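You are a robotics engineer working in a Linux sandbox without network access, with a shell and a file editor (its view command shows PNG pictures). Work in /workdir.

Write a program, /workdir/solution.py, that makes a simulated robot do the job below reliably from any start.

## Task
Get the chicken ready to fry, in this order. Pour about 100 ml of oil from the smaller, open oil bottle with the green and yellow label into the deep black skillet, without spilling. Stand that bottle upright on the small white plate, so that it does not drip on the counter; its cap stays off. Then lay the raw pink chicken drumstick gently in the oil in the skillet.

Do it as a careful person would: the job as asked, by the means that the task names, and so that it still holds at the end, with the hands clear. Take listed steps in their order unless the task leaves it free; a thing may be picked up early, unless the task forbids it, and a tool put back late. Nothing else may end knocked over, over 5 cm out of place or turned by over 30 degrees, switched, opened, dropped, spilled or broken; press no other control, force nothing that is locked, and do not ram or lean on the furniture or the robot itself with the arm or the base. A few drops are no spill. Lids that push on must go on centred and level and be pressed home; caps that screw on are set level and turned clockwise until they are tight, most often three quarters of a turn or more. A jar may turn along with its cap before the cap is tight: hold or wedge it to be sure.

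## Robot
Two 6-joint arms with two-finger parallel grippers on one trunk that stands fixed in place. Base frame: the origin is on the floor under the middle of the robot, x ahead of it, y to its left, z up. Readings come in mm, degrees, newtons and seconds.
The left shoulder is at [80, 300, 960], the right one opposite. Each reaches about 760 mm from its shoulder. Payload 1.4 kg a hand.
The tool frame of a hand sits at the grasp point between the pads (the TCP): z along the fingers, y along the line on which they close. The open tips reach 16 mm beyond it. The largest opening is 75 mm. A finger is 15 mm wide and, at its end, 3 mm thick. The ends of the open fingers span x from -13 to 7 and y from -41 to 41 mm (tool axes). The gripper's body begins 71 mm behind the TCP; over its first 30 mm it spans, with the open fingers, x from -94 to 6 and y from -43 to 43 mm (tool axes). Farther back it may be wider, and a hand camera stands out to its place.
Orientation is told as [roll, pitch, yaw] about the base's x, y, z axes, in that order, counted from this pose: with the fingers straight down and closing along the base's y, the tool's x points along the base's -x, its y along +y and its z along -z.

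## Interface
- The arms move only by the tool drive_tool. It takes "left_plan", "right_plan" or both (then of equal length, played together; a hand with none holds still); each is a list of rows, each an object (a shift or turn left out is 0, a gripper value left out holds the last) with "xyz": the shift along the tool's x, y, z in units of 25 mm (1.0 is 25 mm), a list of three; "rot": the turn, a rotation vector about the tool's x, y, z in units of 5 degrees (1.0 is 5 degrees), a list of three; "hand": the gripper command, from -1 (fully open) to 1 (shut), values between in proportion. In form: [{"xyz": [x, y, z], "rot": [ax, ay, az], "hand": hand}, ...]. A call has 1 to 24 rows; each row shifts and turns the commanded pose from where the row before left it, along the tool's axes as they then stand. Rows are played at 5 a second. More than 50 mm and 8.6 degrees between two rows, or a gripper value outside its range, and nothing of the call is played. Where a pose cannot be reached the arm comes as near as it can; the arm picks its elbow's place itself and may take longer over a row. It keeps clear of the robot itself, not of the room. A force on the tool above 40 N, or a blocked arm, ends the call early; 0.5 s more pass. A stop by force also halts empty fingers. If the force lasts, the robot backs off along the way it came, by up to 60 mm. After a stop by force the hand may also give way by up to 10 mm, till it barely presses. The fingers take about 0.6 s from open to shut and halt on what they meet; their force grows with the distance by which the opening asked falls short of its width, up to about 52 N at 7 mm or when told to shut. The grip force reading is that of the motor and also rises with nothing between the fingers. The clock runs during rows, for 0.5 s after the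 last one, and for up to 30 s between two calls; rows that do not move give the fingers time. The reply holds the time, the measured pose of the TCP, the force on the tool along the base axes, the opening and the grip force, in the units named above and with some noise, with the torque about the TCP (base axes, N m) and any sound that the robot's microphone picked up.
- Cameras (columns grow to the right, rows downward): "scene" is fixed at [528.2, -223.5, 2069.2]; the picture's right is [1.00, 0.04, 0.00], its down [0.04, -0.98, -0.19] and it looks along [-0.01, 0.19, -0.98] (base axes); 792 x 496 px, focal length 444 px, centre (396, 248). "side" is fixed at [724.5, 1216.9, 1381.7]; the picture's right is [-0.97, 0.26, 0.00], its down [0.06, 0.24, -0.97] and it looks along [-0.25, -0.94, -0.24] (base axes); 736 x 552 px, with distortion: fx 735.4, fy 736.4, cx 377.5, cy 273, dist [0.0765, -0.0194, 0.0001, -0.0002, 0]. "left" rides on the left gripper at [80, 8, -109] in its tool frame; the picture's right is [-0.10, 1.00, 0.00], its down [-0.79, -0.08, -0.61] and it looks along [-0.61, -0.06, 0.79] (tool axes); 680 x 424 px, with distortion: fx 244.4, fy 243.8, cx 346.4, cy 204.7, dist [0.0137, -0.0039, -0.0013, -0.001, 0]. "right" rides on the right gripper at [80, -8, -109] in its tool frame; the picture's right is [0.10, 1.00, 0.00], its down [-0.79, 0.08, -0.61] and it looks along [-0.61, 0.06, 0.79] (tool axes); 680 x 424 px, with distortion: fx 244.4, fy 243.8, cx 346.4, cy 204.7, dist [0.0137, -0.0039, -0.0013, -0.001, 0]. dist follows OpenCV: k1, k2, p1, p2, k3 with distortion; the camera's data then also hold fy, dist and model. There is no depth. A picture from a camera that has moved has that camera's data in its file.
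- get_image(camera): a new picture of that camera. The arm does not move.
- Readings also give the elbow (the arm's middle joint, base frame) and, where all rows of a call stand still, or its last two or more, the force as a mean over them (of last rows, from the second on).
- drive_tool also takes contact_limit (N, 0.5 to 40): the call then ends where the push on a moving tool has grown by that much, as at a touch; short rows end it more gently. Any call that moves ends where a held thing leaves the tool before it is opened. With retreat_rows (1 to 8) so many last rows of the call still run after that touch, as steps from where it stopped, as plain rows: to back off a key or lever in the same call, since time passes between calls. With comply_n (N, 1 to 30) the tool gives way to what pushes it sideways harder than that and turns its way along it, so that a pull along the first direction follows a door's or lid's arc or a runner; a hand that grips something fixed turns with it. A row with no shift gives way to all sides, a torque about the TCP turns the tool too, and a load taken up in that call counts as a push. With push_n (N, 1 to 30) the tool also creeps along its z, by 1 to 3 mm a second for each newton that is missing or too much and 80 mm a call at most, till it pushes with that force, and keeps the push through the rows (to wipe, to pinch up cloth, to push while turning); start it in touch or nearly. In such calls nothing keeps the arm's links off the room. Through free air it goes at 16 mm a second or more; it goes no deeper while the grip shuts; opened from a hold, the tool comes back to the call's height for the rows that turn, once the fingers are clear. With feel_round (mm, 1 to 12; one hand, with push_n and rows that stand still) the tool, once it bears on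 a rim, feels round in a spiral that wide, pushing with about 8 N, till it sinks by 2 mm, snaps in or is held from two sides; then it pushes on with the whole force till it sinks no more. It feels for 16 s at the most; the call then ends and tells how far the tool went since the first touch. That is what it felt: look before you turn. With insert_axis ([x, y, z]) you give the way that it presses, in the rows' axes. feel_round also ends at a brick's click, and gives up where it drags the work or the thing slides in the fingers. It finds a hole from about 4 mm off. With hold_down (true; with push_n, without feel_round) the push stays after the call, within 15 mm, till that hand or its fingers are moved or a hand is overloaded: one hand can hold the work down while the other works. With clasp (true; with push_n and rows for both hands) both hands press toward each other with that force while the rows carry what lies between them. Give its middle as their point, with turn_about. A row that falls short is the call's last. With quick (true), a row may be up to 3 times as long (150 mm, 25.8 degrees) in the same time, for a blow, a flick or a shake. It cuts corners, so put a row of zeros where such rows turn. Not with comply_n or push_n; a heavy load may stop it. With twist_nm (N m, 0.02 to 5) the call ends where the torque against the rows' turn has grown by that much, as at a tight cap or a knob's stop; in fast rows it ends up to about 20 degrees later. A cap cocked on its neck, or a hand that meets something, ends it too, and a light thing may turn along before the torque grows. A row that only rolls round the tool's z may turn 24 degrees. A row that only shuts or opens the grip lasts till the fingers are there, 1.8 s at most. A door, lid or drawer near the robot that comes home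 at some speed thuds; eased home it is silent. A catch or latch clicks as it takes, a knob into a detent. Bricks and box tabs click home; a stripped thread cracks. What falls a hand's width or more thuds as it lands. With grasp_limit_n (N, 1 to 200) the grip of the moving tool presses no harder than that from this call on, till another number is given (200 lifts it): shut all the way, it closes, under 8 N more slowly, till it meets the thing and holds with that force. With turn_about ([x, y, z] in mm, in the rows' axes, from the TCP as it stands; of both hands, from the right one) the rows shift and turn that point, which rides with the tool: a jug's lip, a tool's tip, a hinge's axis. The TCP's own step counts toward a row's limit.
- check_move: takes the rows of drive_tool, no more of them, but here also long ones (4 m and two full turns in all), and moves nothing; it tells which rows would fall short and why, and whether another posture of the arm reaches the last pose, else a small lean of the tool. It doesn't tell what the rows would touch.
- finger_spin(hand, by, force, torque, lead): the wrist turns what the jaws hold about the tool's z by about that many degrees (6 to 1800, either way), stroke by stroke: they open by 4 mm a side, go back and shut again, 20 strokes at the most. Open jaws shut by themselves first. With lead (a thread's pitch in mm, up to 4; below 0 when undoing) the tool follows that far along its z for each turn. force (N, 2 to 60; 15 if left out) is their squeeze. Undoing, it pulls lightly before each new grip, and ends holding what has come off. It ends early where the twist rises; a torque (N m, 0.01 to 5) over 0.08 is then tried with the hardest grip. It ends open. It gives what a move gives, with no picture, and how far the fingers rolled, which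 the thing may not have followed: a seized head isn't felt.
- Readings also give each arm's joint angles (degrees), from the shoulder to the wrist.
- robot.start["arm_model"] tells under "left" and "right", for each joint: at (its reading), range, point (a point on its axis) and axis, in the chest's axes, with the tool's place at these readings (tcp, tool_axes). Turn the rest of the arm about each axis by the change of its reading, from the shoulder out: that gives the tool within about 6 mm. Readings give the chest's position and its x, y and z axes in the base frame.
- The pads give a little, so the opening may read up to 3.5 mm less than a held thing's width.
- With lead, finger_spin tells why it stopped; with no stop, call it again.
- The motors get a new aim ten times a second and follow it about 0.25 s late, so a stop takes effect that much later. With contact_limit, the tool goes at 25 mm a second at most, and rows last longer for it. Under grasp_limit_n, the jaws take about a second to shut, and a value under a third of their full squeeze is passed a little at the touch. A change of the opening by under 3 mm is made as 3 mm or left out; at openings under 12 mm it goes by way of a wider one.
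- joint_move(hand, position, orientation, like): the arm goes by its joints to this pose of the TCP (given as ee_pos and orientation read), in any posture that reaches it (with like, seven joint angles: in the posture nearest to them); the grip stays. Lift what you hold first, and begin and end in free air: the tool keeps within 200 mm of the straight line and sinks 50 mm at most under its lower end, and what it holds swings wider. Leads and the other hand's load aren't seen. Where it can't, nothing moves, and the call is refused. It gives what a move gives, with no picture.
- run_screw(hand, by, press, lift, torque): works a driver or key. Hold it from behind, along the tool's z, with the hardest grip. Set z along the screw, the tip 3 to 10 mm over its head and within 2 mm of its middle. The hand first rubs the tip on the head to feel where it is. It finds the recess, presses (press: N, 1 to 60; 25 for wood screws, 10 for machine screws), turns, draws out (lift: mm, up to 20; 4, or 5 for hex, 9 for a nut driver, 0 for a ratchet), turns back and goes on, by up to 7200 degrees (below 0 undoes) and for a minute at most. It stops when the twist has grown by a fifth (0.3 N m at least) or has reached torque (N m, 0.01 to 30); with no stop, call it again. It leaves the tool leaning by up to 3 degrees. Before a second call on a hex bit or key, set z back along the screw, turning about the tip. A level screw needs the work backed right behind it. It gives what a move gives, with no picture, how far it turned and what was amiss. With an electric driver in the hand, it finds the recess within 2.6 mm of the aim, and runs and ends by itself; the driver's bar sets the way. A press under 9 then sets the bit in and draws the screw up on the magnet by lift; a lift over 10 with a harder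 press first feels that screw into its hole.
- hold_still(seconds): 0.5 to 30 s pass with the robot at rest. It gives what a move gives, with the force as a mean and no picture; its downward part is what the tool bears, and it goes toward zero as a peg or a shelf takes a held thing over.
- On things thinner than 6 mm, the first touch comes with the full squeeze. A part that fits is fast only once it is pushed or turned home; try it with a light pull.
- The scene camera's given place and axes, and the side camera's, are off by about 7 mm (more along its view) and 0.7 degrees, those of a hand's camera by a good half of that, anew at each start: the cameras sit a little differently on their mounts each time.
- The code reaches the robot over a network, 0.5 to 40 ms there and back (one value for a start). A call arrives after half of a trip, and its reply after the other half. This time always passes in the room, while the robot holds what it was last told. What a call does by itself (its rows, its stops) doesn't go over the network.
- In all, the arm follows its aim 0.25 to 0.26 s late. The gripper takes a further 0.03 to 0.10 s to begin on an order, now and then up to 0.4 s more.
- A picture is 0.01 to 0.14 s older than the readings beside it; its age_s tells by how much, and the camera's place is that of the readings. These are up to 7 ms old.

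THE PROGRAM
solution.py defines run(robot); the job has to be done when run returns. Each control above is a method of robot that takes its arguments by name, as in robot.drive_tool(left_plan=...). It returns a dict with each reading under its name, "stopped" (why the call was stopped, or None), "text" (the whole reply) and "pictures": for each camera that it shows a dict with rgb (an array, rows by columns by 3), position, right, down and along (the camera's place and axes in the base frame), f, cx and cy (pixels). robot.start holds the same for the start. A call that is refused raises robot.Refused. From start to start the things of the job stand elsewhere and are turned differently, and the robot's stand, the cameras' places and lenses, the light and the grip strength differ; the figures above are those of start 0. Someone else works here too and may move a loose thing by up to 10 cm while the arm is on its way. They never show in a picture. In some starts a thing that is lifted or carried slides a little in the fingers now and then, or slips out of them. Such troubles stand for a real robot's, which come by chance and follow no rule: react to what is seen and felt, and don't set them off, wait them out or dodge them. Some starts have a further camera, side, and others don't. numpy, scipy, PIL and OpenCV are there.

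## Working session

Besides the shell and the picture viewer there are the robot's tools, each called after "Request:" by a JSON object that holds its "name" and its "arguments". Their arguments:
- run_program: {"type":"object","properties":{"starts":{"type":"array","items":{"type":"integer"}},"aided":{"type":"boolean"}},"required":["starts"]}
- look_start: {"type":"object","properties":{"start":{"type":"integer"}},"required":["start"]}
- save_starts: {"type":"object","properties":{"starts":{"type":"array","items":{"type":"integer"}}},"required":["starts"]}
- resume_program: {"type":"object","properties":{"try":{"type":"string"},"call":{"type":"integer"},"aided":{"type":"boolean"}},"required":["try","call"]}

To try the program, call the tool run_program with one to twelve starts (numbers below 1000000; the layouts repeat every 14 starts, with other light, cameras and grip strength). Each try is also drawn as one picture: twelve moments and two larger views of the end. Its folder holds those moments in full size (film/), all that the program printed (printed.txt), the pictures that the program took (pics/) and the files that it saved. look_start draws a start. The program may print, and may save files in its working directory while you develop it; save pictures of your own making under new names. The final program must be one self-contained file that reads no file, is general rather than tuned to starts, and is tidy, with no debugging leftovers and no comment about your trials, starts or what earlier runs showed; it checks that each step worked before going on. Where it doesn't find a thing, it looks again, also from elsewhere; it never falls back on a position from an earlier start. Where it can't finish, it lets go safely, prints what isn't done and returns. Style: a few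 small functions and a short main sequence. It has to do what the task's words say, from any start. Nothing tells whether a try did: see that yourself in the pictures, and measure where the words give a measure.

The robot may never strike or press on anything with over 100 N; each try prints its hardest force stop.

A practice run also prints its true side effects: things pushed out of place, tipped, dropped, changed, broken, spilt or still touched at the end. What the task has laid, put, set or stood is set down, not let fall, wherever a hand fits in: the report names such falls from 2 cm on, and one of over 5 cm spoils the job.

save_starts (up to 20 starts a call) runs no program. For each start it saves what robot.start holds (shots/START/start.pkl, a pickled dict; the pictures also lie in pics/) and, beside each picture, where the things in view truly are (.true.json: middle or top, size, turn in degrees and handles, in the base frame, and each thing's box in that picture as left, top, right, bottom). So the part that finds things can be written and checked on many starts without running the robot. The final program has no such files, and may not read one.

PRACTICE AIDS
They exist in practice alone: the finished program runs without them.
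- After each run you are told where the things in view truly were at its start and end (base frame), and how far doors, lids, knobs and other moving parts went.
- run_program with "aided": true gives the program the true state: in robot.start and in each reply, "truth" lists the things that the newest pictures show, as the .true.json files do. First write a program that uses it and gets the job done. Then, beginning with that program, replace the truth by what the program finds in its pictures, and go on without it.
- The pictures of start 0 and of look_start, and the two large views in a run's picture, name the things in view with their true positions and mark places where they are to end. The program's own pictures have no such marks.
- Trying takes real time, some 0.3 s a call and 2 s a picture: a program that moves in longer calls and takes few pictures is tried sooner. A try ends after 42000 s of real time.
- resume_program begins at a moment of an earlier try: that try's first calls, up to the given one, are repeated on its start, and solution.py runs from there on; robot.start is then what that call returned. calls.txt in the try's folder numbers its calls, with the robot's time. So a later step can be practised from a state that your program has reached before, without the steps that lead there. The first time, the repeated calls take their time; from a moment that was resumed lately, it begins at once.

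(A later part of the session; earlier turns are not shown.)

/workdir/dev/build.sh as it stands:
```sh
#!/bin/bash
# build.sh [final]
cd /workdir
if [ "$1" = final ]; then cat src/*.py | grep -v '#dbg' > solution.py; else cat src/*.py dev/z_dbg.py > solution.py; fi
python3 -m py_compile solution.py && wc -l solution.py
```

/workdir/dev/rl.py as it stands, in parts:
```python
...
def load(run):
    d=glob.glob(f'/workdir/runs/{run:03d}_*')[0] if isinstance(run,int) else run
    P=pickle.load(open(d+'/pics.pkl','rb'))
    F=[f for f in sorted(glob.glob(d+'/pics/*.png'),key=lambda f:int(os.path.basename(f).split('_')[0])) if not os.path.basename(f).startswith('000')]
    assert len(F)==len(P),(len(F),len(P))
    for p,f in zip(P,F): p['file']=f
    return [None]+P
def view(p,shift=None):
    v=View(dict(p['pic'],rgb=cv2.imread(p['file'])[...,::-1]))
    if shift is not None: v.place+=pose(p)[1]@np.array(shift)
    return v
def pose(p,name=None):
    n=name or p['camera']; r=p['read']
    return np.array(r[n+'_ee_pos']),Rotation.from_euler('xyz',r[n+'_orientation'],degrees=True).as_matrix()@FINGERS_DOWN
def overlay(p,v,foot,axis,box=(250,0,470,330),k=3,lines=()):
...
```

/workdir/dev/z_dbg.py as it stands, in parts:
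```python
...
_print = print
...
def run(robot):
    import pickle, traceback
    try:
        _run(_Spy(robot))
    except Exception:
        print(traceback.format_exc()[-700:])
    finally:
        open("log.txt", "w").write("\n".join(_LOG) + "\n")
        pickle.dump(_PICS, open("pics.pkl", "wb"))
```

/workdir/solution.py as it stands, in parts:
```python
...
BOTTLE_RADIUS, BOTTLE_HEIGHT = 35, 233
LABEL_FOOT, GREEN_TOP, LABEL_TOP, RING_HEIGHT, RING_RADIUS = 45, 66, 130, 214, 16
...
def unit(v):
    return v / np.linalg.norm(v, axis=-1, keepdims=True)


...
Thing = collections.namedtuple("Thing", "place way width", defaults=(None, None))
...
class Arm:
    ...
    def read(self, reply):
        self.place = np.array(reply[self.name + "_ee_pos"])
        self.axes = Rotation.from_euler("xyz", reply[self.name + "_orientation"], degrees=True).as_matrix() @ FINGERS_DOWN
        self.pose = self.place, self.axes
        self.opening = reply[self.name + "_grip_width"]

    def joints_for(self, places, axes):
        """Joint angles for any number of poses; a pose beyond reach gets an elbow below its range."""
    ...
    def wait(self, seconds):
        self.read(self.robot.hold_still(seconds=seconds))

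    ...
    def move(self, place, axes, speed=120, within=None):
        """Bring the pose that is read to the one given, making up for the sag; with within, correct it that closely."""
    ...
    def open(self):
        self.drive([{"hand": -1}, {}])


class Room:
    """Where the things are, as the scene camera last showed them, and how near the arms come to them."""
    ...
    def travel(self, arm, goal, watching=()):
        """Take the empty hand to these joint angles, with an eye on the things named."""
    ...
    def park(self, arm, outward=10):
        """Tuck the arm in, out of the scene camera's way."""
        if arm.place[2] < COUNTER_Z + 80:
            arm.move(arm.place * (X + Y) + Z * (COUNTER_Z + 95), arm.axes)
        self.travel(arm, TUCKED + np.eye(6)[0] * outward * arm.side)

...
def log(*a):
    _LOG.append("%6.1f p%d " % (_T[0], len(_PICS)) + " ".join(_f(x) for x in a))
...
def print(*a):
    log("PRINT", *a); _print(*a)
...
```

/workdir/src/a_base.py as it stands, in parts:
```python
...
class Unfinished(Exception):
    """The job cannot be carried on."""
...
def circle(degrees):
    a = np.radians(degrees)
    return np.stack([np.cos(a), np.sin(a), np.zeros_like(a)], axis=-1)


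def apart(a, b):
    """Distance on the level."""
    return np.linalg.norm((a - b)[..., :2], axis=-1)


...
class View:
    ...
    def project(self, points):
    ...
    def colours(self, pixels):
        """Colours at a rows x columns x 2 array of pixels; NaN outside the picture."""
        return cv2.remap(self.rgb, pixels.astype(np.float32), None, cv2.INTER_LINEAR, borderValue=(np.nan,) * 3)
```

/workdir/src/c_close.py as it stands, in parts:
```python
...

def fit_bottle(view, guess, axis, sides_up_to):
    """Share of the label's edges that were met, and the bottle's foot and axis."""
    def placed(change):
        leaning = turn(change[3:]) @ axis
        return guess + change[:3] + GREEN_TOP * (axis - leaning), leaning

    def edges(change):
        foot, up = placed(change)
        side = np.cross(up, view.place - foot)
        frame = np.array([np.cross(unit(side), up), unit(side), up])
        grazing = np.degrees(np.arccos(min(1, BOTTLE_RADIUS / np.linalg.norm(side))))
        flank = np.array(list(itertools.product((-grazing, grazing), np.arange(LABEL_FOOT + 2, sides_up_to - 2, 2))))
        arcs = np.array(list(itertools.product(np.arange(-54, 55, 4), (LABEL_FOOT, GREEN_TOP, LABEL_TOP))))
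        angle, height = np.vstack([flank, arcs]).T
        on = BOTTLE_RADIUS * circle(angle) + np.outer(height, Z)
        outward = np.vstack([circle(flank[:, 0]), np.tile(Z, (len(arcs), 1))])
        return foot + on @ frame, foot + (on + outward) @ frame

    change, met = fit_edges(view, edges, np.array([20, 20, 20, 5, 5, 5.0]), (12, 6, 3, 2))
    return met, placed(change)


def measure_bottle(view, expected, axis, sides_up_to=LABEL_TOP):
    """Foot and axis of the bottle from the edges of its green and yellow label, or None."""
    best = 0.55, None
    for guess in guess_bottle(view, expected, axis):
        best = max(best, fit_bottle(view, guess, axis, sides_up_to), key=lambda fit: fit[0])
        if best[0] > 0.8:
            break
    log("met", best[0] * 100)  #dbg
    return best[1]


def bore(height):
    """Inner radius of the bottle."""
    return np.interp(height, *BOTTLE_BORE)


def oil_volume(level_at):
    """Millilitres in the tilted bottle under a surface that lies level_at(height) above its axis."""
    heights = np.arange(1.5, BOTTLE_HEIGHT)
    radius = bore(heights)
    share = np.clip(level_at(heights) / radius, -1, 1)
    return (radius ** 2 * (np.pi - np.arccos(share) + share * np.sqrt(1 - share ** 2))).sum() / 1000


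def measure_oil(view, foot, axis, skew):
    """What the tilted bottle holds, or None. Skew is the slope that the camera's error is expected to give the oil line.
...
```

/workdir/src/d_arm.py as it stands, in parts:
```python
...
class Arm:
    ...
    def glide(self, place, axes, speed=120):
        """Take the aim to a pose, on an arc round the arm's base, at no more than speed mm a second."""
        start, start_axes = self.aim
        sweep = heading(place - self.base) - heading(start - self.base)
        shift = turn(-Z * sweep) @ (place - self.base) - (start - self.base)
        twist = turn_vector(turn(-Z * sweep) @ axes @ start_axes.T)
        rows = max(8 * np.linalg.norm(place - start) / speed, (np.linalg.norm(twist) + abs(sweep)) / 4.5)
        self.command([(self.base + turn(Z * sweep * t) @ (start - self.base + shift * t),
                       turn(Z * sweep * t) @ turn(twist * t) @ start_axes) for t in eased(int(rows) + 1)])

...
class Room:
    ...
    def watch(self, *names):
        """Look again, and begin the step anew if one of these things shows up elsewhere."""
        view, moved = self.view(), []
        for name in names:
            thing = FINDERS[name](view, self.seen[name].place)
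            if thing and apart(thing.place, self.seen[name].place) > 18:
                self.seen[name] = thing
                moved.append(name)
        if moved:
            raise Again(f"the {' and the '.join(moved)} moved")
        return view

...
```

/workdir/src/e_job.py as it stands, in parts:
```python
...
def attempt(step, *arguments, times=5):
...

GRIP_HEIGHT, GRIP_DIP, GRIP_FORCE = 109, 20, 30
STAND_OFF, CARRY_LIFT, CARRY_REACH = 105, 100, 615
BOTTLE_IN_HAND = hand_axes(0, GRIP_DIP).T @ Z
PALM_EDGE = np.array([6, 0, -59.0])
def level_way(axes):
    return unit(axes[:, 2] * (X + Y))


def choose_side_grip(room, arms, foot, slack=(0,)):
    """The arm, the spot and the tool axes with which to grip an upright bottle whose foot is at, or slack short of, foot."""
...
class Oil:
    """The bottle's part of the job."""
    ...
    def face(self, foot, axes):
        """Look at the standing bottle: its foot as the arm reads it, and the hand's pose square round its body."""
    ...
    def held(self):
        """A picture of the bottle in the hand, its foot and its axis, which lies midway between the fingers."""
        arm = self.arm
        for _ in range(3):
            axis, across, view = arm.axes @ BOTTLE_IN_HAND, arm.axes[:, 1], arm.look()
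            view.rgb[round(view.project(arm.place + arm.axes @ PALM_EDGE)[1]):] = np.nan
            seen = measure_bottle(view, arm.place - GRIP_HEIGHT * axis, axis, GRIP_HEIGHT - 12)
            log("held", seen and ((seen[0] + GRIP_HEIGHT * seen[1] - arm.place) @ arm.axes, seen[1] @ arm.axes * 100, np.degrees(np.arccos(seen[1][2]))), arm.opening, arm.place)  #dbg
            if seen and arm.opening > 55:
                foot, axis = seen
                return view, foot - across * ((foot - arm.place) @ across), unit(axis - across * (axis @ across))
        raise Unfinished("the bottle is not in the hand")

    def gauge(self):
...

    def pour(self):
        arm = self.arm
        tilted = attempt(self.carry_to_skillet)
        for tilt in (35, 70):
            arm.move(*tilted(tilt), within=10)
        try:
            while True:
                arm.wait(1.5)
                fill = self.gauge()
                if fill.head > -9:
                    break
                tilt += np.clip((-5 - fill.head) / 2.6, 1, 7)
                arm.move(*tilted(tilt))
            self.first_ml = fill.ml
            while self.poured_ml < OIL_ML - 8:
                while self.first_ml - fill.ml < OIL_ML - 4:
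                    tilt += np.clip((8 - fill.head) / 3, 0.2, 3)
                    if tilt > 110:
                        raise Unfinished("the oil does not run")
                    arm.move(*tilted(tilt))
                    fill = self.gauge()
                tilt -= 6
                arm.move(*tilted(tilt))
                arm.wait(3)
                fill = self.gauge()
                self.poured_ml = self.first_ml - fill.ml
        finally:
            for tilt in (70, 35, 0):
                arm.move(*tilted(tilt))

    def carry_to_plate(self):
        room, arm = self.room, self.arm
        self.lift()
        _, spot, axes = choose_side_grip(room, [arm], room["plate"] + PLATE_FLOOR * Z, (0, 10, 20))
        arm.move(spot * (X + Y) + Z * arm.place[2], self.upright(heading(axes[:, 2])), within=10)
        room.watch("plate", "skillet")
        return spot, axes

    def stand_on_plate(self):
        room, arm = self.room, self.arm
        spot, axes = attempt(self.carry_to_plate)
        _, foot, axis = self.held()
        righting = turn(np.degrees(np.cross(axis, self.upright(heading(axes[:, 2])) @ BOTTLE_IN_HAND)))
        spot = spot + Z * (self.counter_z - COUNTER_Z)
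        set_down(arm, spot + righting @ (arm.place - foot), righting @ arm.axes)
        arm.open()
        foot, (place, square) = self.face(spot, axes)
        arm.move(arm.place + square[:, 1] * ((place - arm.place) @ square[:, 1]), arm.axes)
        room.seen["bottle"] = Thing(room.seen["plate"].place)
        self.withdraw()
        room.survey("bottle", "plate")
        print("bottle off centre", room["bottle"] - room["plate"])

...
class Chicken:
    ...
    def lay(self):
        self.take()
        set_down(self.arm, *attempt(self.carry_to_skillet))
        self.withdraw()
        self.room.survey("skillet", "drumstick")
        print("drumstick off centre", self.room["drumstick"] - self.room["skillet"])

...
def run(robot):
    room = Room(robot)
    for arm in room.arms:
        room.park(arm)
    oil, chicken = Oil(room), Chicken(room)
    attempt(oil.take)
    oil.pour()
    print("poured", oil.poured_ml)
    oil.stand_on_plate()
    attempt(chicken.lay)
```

View /tmp/m.png

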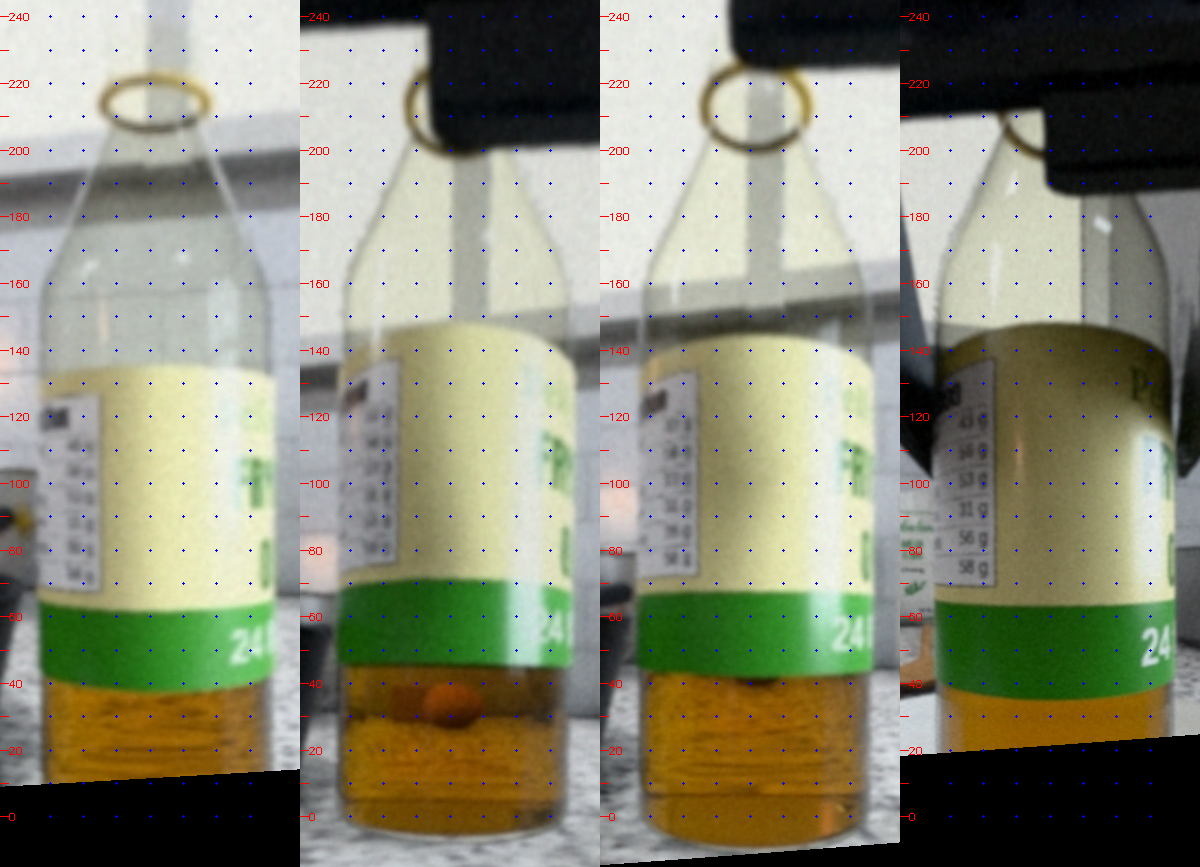

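```bash
cd /workdir && python3 - <<'E'
p='src/c_close.py'; s=open(p).read()
s=s.replace("def fit_bottle(view, guess, axis, sides_up_to):","def fit_bottle(view, guess, axis, sides_up_to, squash):")
s=s.replace("""        frame = np.array([np.cross(unit(side), up), unit(side), up])
""","""        frame = np.array([np.cross(unit(side), up), unit(side) * squash, up])
""")
s=s.replace("def measure_bottle(view, expected, axis, sides_up_to=LABEL_TOP):","def measure_bottle(view, expected, axis, sides_up_to=LABEL_TOP, squash=1):")
s=s.replace("fit_bottle(view, guess, axis, sides_up_to), key","fit_bottle(view, guess, axis, sides_up_to, squash), key")
open(p,'w').write(s)
p='src/e_job.py'; s=open(p).read()
s=s.replace("axis, GRIP_HEIGHT - 12)","axis, GRIP_HEIGHT - 12, (arm.opening + 2.5) / 2 / BOTTLE_RADIUS)")
s=s.replace("GRIP_FORCE = 109, 20, 30","GRIP_FORCE = 109, 20, 16")
open(p,'w').write(s)
E
dev/build.sh; cat >> solution.py <<'E'

OIL_ML = 165
def _run(robot):
    room = Room(robot)
    for arm in room.arms:
        room.park(arm)
    oil = Oil(room)
    attempt(oil.take)
    oil.pour()
    print("poured", oil.first_ml, oil.poured_ml)
    oil.arm.wait(3); oil.held()
    oil.stand_on_plate()
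    arm, foot, axes = choose_side_grip(room, room.arms, room["bottle"])
    room.travel(arm, arm.joints_for(foot + Z * 120 - level_way(axes) * STAND_OFF, axes))
    arm.move(foot + Z * 85 - level_way(axes) * 60, axes); oil.arm = arm
    oil.face(foot, axes)
    arm.move(foot + Z * 72 - level_way(axes) * 60, axes)
    oil.face(foot, axes)
E
```

```text
1007 solution.py
```

Request:
{"name": "run_program", "arguments": {"starts": [1], "aided": true}}

```text
start 1: the program ran to its end; ended at 128 s after 149 calls; force stops 0; side effects: none; picture: runs/011_start1/film.png
truly, at the start (base frame, mm): oil bottle middle [525.0, -205.0, 1031.0], turned -9.0 degrees; deep skillet middle [641.0, -11.0, 962.0], turned 0.0 degrees; side plate middle [482.0, -403.0, 925.0], turned -167.0 degrees; chicken drumstick middle [482.0, 287.0, 938.0], turned 0.0 degrees; chicken tray middle [500.0, 330.0, 929.0], turned 90.0 degrees; biscuit middle [398.0, 535.0, 931.0]; biscuit middle [517.0, 531.0, 931.0]; right pan cupboard drawer middle [537.0, 320.0, 783.0], slid to 0.0 (shut 0.0, open 360.0); lid middle [500.0, -700.0, 991.0], turned 0.0 degrees; biscuit middle [398.0, 630.0, 931.0]; sour cream tub middle [500.0, -700.0, 954.0], turned 0.0 degrees; right baking cupboard drawer middle [537.0, -458.0, 783.0], slid to 0.0 (shut 0.0, open 360.0); biscuit middle [514.0, 628.0, 931.0]; baking sheet middle [462.0, 678.0, 926.0], turned -1.0 degrees
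truly, at the end (base frame, mm): oil bottle middle [480.0, -406.0, 1038.0], turned -31.0 degrees; deep skillet middle [641.0, -11.0, 962.0], turned 0.0 degrees; side plate middle [482.0, -403.0, 925.0], turned -167.0 degrees; chicken drumstick middle [482.0, 287.0, 938.0], turned 0.0 degrees; right baking cupboard drawer middle [537.0, -458.0, 783.0], slid to 0.0 (shut 0.0, open 360.0); chicken tray middle [500.0, 330.0, 929.0], turned 90.0 degrees; biscuit middle [398.0, 535.0, 931.0]; lid middle [500.0, -700.0, 991.0], turned 0.0 degrees; sour cream tub middle [500.0, -700.0, 954.0], turned 0.0 degrees; biscuit middle [517.0, 531.0, 931.0]; biscuit middle [398.0, 630.0, 931.0]; wooden spoon middle [790.0, -350.0, 923.0], turned -177.0 degrees; potato masher middle [780.0, -460.0, 945.0], turned 176.0 degrees; left baking cupboard drawer middle [537.0, -83.0, 783.0], slid to 0.0 (shut 0.0, open 360.0); biscuit middle [514.0, 628.0, 931.0]; right pan cupboard drawer middle [537.0, 320.0, 783.0], slid to 0.0 (shut 0.0, open 360.0)
truly, parts that move: right pan cupboard drawer slides from 0 (shut) to 360 (open) mm: 0 at the start, 0 to 0 on the way, 0 at the end; right baking cupboard drawer slides from 0 (shut) to 360 (open) mm: 0 at the start, 0 to 0 on the way, 0 at the end; left baking cupboard drawer slides from 0 (shut) to 360 (open) mm: 0 at the start, 0 to 0 on the way, 0 at the end
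poured 290.3086551200569 177.35649471395618
bottle off centre [-1.5 -6.5  0. ]
```

```bash
cd /workdir && L=runs/011_start1/log.txt; grep closed $L; grep held $L | sed -n '1,4p;15p' ; grep held $L | tail -3; grep " met " $L | awk '{printf "%s ",$4}'; echo; grep fill $L | awk '{printf "%s %s %s %s | ",$1,$4,$5,$6}'; echo; grep face $L | tail -3; cat > /tmp/a.py <<'E'
exec(open('/workdir/dev/rl.py').read())
P=load(11); n=len(P)-1; ims=[]
idx=[i for i in range(1,n+1) if P[i]['camera']=='right']
print(idx[-8:])
for i in idx[-2:]:
    v=view(P[i],[3.7,.2,1.3]); f,a=measure_bottle(v,np.array([478,-408,909.]),Z); print((v.place-f)@a, np.linalg.norm(np.cross(a,v.place-f)))
    s=unit(np.cross(a,v.place-f)); h=np.arange(75,-15,-.15); y=np.arange(-45,45,.15)
    im=np.nan_to_num(v.colours(v.project(f+h[:,None,None]*a+y[:,None]*s)))[...,::-1].astype(np.uint8).copy()
    for hh in range(0,71,10):
        r=int((75-hh)/.15); cv2.putText(im,str(hh),(8,r+4),0,.4,(0,0,255))
        for yy in (-35,-30,-20,-10,0,10,20,30,35): cv2.circle(im,(int((yy+45)/.15),r),1,(255,0,0),-1)
    ims.append(im)
ims.append(cv2.resize(cv2.imread(P[idx[-5]]['file'])[0:200,250:450],None,fx=3,fy=3))
cv2.imwrite('/tmp/m.png',np.hstack(ims))
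E
python3 /tmp/a.py
```

```text
  27.5 p9 closed 65.1 [-3.0 -1.0 -0.9]
  31.5 p10 held ([-3.4 -0.2 2.9] [-92.1 -1.3 -38.9] 1.2) 65.0 [525.1 -218.4 1103.1]
  46.0 p12 held ([-3.9 -0.1 2.9] [-93.1 0.5 -36.5] 70.2) 65.1 [472.4 106.2 1078.7]
  49.0 p13 held ([-4.1 0.1 3.2] [-93.0 0.7 -36.8] 76.5) 65.1 [473.3 108.2 1070.9]
  52.0 p14 held ([-3.9 0.0 2.7] [-93.1 0.6 -36.5] 81.1) 65.1 [472.9 108.3 1071.6]
  60.9 p25 held ([-3.8 -0.0 3.3] [-93.0 0.5 -36.6] 88.5) 65.1 [472.4 107.9 1072.0]
  85.5 p51 held ([-3.8 0.0 2.9] [-93.0 0.6 -36.7] 87.8) 65.0 [472.3 109.2 1061.4]
  94.8 p52 held ([-3.2 0.8 2.8] [-93.6 0.3 -35.1] 2.0) 64.9 [468.8 105.5 1133.4]
 104.1 p54 held ([2.8 0.1 4.8] [-93.4 -0.6 -35.8] 2.7) 64.0 [481.5 -400.8 1111.5]
85.5 93.4 83.1 88.0 87.3 83.7 92.4 94.7 91.7 94.7 93.9 90.9 94.7 94.7 95.5 92.4 92.4 93.9 91.7 93.2 93.2 90.2 91.7 93.2 92.4 94.7 91.7 92.4 91.7 93.2 88.6 90.9 92.4 90.9 89.4 90.9 89.4 92.4 90.9 90.2 88.6 92.4 90.9 89.4 87.9 90.2 96.2 82.6 90.2 78.9 78.9 67.5 
46.0 (299.1 -33.7 1.6) | 49.0 (304.1 -15.9 1.7) | 52.0 (290.3 -5.2 1.8) | 52.8 (289.2 3.3 2.7) | 53.6 (292.6 7.5 2.2) | 54.4 (284.4 5.7 1.7) | 55.2 (280.5 5.9 1.7) | 56.0 (281.5 9.7 2.2) | 56.8 (273.3 8.1 1.7) | 57.6 (263.1 8.8 1.7) | 58.4 (261.6 8.1 1.5) | 59.2 (260.5 8.5 1.4) | 60.1 (249.9 7.6 1.5) | 60.9 (247.5 8.1 1.6) | 61.6 (237.3 8.4 1.5) | 62.4 (233.3 7.8 1.4) | 63.2 (228.3 7.9 1.4) | 64.0 (225.9 8.3 1.6) | 64.8 (222.3 9.0 1.7) | 65.6 (206.8 7.7 1.5) | 66.4 (208.4 8.4 1.4) | 67.2 (204.6 8.4 1.4) | 68.0 (197.1 8.0 1.4) | 68.8 (195.9 8.0 1.4) | 69.6 (188.8 8.6 1.4) | 70.4 (186.2 8.3 1.4) | 71.2 (181.8 9.2 1.4) | 72.0 (175.4 8.3 1.3) | 72.8 (169.5 8.4 1.5) | 73.6 (164.7 8.3 1.5) | 74.4 (161.6 9.2 1.6) | 75.2 (153.8 9.6 1.6) | 76.1 (150.4 9.6 1.6) | 76.9 (130.4 7.9 1.5) | 77.7 (145.0 9.9 1.8) |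 78.6 (137.6 10.3 1.8) | 79.4 (131.3 9.2 1.6) | 80.2 (131.9 9.9 1.5) | 81.0 (119.9 9.5 1.7) | 85.5 (113.0 -4.7 1.6) | 
 112.9 p55 face [478.7 -407.1 909.0] [5.8 2.1 99.8] [481.7 -404.8 1022.1] [3.4 0.3 1.9]
 127.0 p57 face [493.9 -405.8 909.2] [-3.4 5.7 99.8] [419.5 -398.4 1001.6] [3.4 0.3 1.9]
 128.2 p58 face [480.0 -402.1 905.1] [4.3 5.4 99.8] [419.4 -398.2 985.5] [3.4 0.3 1.9]
[49, 50, 51, 52, 54, 55, 57, 58]
59.34965541614802 201.62326317786938
27.82003339902805 192.0064306848452
```

View /tmp/m.png

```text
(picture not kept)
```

```bash
cd /workdir; cat >> dev/rl.py <<'E'
def heldview(p,shift):
    v=view(p,shift); pl,R=pose(p); axis=R@BOTTLE_IN_HAND; ac=R[:,1]
    v.rgb[round(v.project(pl+R@PALM_EDGE)[1]):]=np.nan
    f,a=measure_bottle(v,pl-GRIP_HEIGHT*axis,axis,97,(p['read'][p['camera']+'_grip_width']+2.5)/70)
    return v,f-ac*((f-pl)@ac),unit(a-ac*(a@ac))
def oilline(v,f,a,fill):
    up=unit(Z-a[2]*a); near=np.cross(a,up)*np.sign(np.cross(a,up)@(v.place-f))
    sl=np.tan(np.radians(fill.skew)-np.arcsin(a[2])); h=np.arange(10,170,2.); l=fill.head-bore(233)+sl*(h-233)
    return f+h[:,None]*a+l[:,None]*up+np.sqrt(np.maximum(bore(h)**2-l**2,0))[:,None]*near
E
cat > /tmp/a.py <<'E'
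exec(open('/workdir/dev/rl.py').read())
ims=[]
for run,i,sh in ((10,13,[3.7,.2,1.3]),(11,12,[3.4,.3,1.9]),(11,13,[3.4,.3,1.9]),(11,14,[3.4,.3,1.9])):
    P=load(run); v,f,a=heldview(P[i],sh); fill=measure_oil(v,f,a,1.7); print(fill)
    ims.append(overlay(P[i],v,f,a,box=(275,0,445,320),k=2.5,lines=[oilline(v,f,a,fill)]))
cv2.imwrite('/tmp/m.png',np.hstack(ims))
E
python3 /tmp/a.py
```

```text
Fill(ml=np.float64(285.1865877663697), head=np.float64(-15.158257872280174), skew=np.float64(2.2499999999999645))
Fill(ml=np.float64(299.0874595027184), head=np.float64(-33.685731407644944), skew=np.float64(1.6499999999999666))
Fill(ml=np.float64(303.02499510059926), head=np.float64(-16.111148973590147), skew=np.float64(1.6499999999999666))
Fill(ml=np.float64(290.30985823988135), head=np.float64(-5.221653972937119), skew=np.float64(1.7999999999999652))
```

View /tmp/m.png

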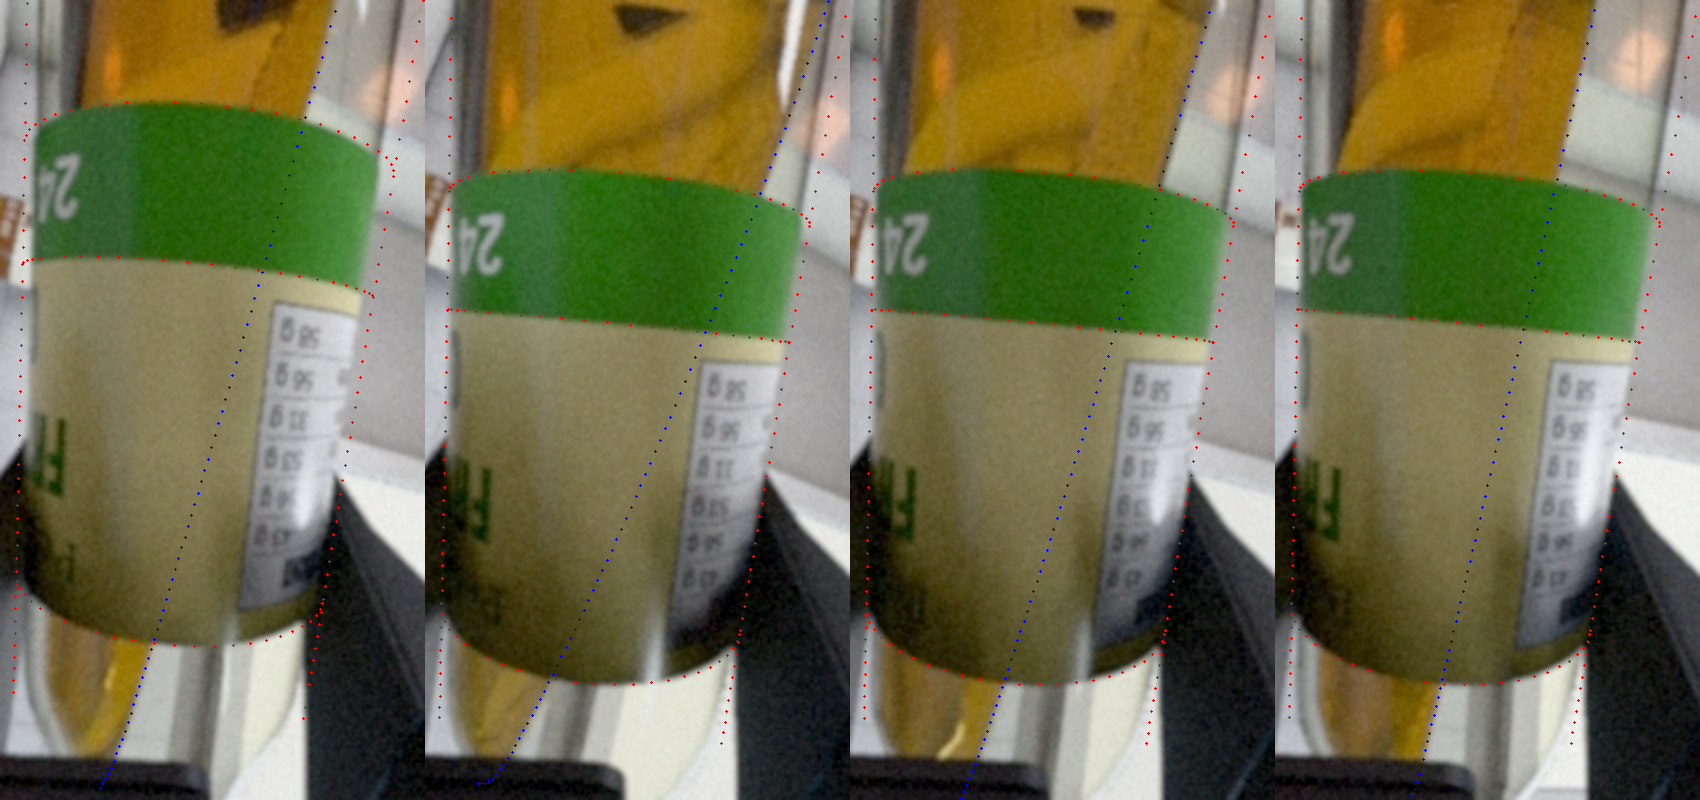

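```bash
cd /workdir && sed -i 's/^BOTTLE_BORE = .*/BOTTLE_BORE = (2, 6, 150, 160, 177, 205, 233), (29, 33.2, 33.2, 32, 26, 13.2, 13)/' src/a_base.py && sed -i 's/heights = np.arange(1.5, BOTTLE_HEIGHT)/heights = np.arange(BOTTLE_BORE[0][0] + 0.5, BOTTLE_HEIGHT)/' src/c_close.py && dev/build.sh; cat >> solution.py <<'E'

def _run(robot):
    room = Room(robot)
    for arm in room.arms:
        room.park(arm)
    oil = Oil(room)
    attempt(oil.take)
    room.seen["skillet"] = Thing(np.array([560, -240, 915.0]), X)
    room.watch = lambda *n: None
    oil.counter_z += 50
    oil.pour()
    print("poured", oil.first_ml, oil.poured_ml)
    oil.arm.wait(3)
E
```

```text
1007 solution.py
```

Request:
{"name": "run_program", "arguments": {"starts": [3], "aided": true}}

```text
start 3: the program ran to its end; ended at 74 s after 72 calls; force stops 0; side effects: spilled 110 ml or g; oil is still touched; something was spilt; picture: runs/012_start3/film.png
truly, at the start (base frame, mm): oil bottle middle [515.0, -179.0, 1031.0], turned 0.0 degrees; deep skillet middle [641.0, -11.0, 962.0], turned 0.0 degrees; side plate middle [519.0, -363.0, 925.0], turned 89.0 degrees; chicken drumstick middle [482.0, 287.0, 938.0], turned 0.0 degrees; chicken tray middle [500.0, 330.0, 929.0], turned 90.0 degrees; biscuit middle [398.0, 535.0, 931.0]; biscuit middle [517.0, 531.0, 931.0]; right pan cupboard drawer middle [537.0, 320.0, 783.0], slid to 0.0 (shut 0.0, open 360.0); lid middle [500.0, -700.0, 991.0], turned 0.0 degrees; biscuit middle [398.0, 630.0, 931.0]; sour cream tub middle [500.0, -700.0, 954.0], turned 0.0 degrees; right baking cupboard drawer middle [537.0, -458.0, 783.0], slid to 0.0 (shut 0.0, open 360.0); biscuit middle [514.0, 628.0, 931.0]; baking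 sheet middle [462.0, 678.0, 926.0], turned -1.0 degrees; biscuit middle [396.0, 726.0, 931.0]
truly, at the end (base frame, mm): oil bottle middle [545.0, -93.0, 1189.0], turned 3.0 degrees; deep skillet middle [641.0, -11.0, 962.0], turned 0.0 degrees; side plate middle [519.0, -363.0, 925.0], turned 89.0 degrees; chicken drumstick middle [482.0, 287.0, 938.0], turned 0.0 degrees; chicken tray middle [500.0, 330.0, 929.0], turned 90.0 degrees; biscuit middle [398.0, 535.0, 931.0]; biscuit middle [517.0, 531.0, 931.0]; biscuit middle [398.0, 630.0, 931.0]; left baking cupboard drawer middle [537.0, -83.0, 783.0], slid to 0.0 (shut 0.0, open 360.0); biscuit middle [514.0, 628.0, 931.0]; right pan cupboard drawer middle [537.0, 320.0, 783.0], slid to 0.0 (shut 0.0, open 360.0); baking sheet middle [462.0, 678.0, 926.0], turned -1.0 degrees; wooden spoon middle [790.0, -350.0, 923.0], turned -177.0 degrees; biscuit middle [396.0, 726.0, 931.0]; egg middle [907.0, -122.0, 935.0], turned -25.0 degrees
truly, parts that move: right pan cupboard drawer slides from 0 (shut) to 360 (open) mm: 0 at the start, 0 to 0 on the way, 0 at the end; right baking cupboard drawer slides from 0 (shut) to 360 (open) mm: 0 at the start, 0 to 0 on the way, 0 at the end; left baking cupboard drawer slides from 0 (shut) to 360 (open) mm: 0 at the start, 0 to 0 on the way, 0 at the end
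poured 277.97212928615943 101.54517662262995
```

```bash
cd /workdir; tail -12 solution.py > dev/spill_tail.py; cat > dev/pl.sh <<'E'
#!/bin/bash
for r in "$@"; do L=$(ls /workdir/runs/$(printf %03d $r)_*/log.txt); echo -n "$r: "; grep " fill " $L | sed 's/[()]//g' | awk '{printf "%.0f/%.0f ",$4,$5}'; echo; done
E
chmod +x dev/pl.sh; dev/pl.sh 12; grep "held\|closed" runs/012_start3/log.txt | sed -n '1,5p;$p'
```

```text
12: 291/-40 294/-22 278/-6 281/5 278/4 268/6 266/6 261/8 252/8 248/7 232/6 230/8 221/7 223/8 203/7 198/7 190/7 179/8 176/-6 
  24.4 p6 closed 64.4 [-2.9 -0.3 1.5]
  28.3 p7 held ([0.9 -0.8 3.9] [-92.5 0.1 -38.0] 0.9) 64.0 [510.1 -189.1 1115.1]
  39.9 p8 held ([0.3 -1.0 4.1] [-92.0 0.1 -39.1] 70.7) 64.4 [541.9 -94.2 1139.4]
  43.0 p9 held ([-0.0 -0.8 3.7] [-91.8 0.2 -39.6] 77.3) 64.4 [543.4 -95.1 1132.5]
  46.1 p10 held ([0.5 -1.4 3.9] [-91.8 0.1 -39.8] 84.0) 64.4 [542.7 -95.4 1133.7]
  64.1 p26 held ([0.1 -0.9 3.9] [-91.8 0.3 -39.6] 87.8) 64.4 [543.3 -94.0 1120.2]
```

```bash
cd /workdir && python3 - <<'E'
p='src/d_arm.py'; s=open(p).read()
s=s.replace("rows = max(8 * np.linalg.norm(place - start) / speed, (np.linalg.norm(twist) + abs(sweep)) / 4.5)",
            "rows = max(8 * np.linalg.norm(place - start), 27 * (np.linalg.norm(twist) + abs(sweep))) / speed")
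s=s.replace("""            if thing and apart(thing.place, self.seen[name].place) > 18:""","""            log("watch", name, thing and thing.place - self.seen[name].place)  #dbg
            if thing and apart(thing.place, self.seen[name].place) > 18:""")
open(p,'w').write(s)

p='src/e_job.py'; s=open(p).read()
a=s.index("    def pour(self):"); b=s.index("    def carry_to_plate")
s=s[:a]+'''    def tip(self, by, speed=30):
        self.tilt += by
        self.arm.move(*self.tilted(self.tilt), speed=speed)

    def bring_to_lip(self):
        """Tip the bottle till the oil stands just under its lip, and learn on the way how much there is."""
        fills = []
        while sum(fill.head > -15 for fill in fills) < 3:
            self.tip(np.clip((-10 - fills[-1].head) / 2.8, 0, 4) if fills else 0)
            self.arm.wait(1)
            fills.append(self.gauge())
        return np.mean([fill.ml for fill in fills[-5:]]), fills[-1].head

    def let_run(self, head):
        """Keep a thin stream going, and cut it off so that what still runs out makes up the measure."""
        left = [self.first_ml - self.poured_ml] * 4
        while np.polyval(np.polyfit(range(-3, 1), left[-4:], 1), 1.3) > self.first_ml - OIL_ML:
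            if self.tilt > 105:
                raise Unfinished("the oil does not run")
            self.tip(np.clip((5 - head) / 3, 0.25, 3), speed=45)
            ml, head, _ = self.gauge()
            left.append(ml)
            self.poured_ml = self.first_ml - ml
        self.tip(-7, speed=70)

    def pour(self):
        self.tilted = attempt(self.carry_to_skillet)
        try:
            for self.tilt in (35, 68):
                self.arm.move(*self.tilted(self.tilt), within=10)
            while True:
                ml, head = self.bring_to_lip()
                self.first_ml = self.first_ml or ml
                self.poured_ml = self.first_ml - ml
                if self.poured_ml > OIL_ML - 12:
                    break
                self.let_run(head)
        finally:
            for tilt in (68, 35, 0):
                self.arm.move(*self.tilted(tilt))

'''+s[b:]
s=s.replace('print("poured", oil.poured_ml)','print("poured %.0f of %.0f" % (oil.poured_ml, oil.first_ml))')
s=s.replace('print("bottle off centre", room["bottle"] - room["plate"])','log("bottle off centre", room["bottle"] - room["plate"])  #dbg')
s=s.replace('print("drumstick off centre", self.room["drumstick"] - self.room["skillet"])','log("drumstick off centre", self.room["drumstick"] - self.room["skillet"])  #dbg')
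open(p,'w').write(s)
p='dev/z_dbg.py'; s=open(p).read()
s=s.replace("""        print(traceback.format_exc()[-700:])""","""        log(traceback.format_exc()); _print(traceback.format_exc().splitlines()[-1])""")
open(p,'w').write(s)
E
dev/build.sh
```

```text
1019 solution.py
```

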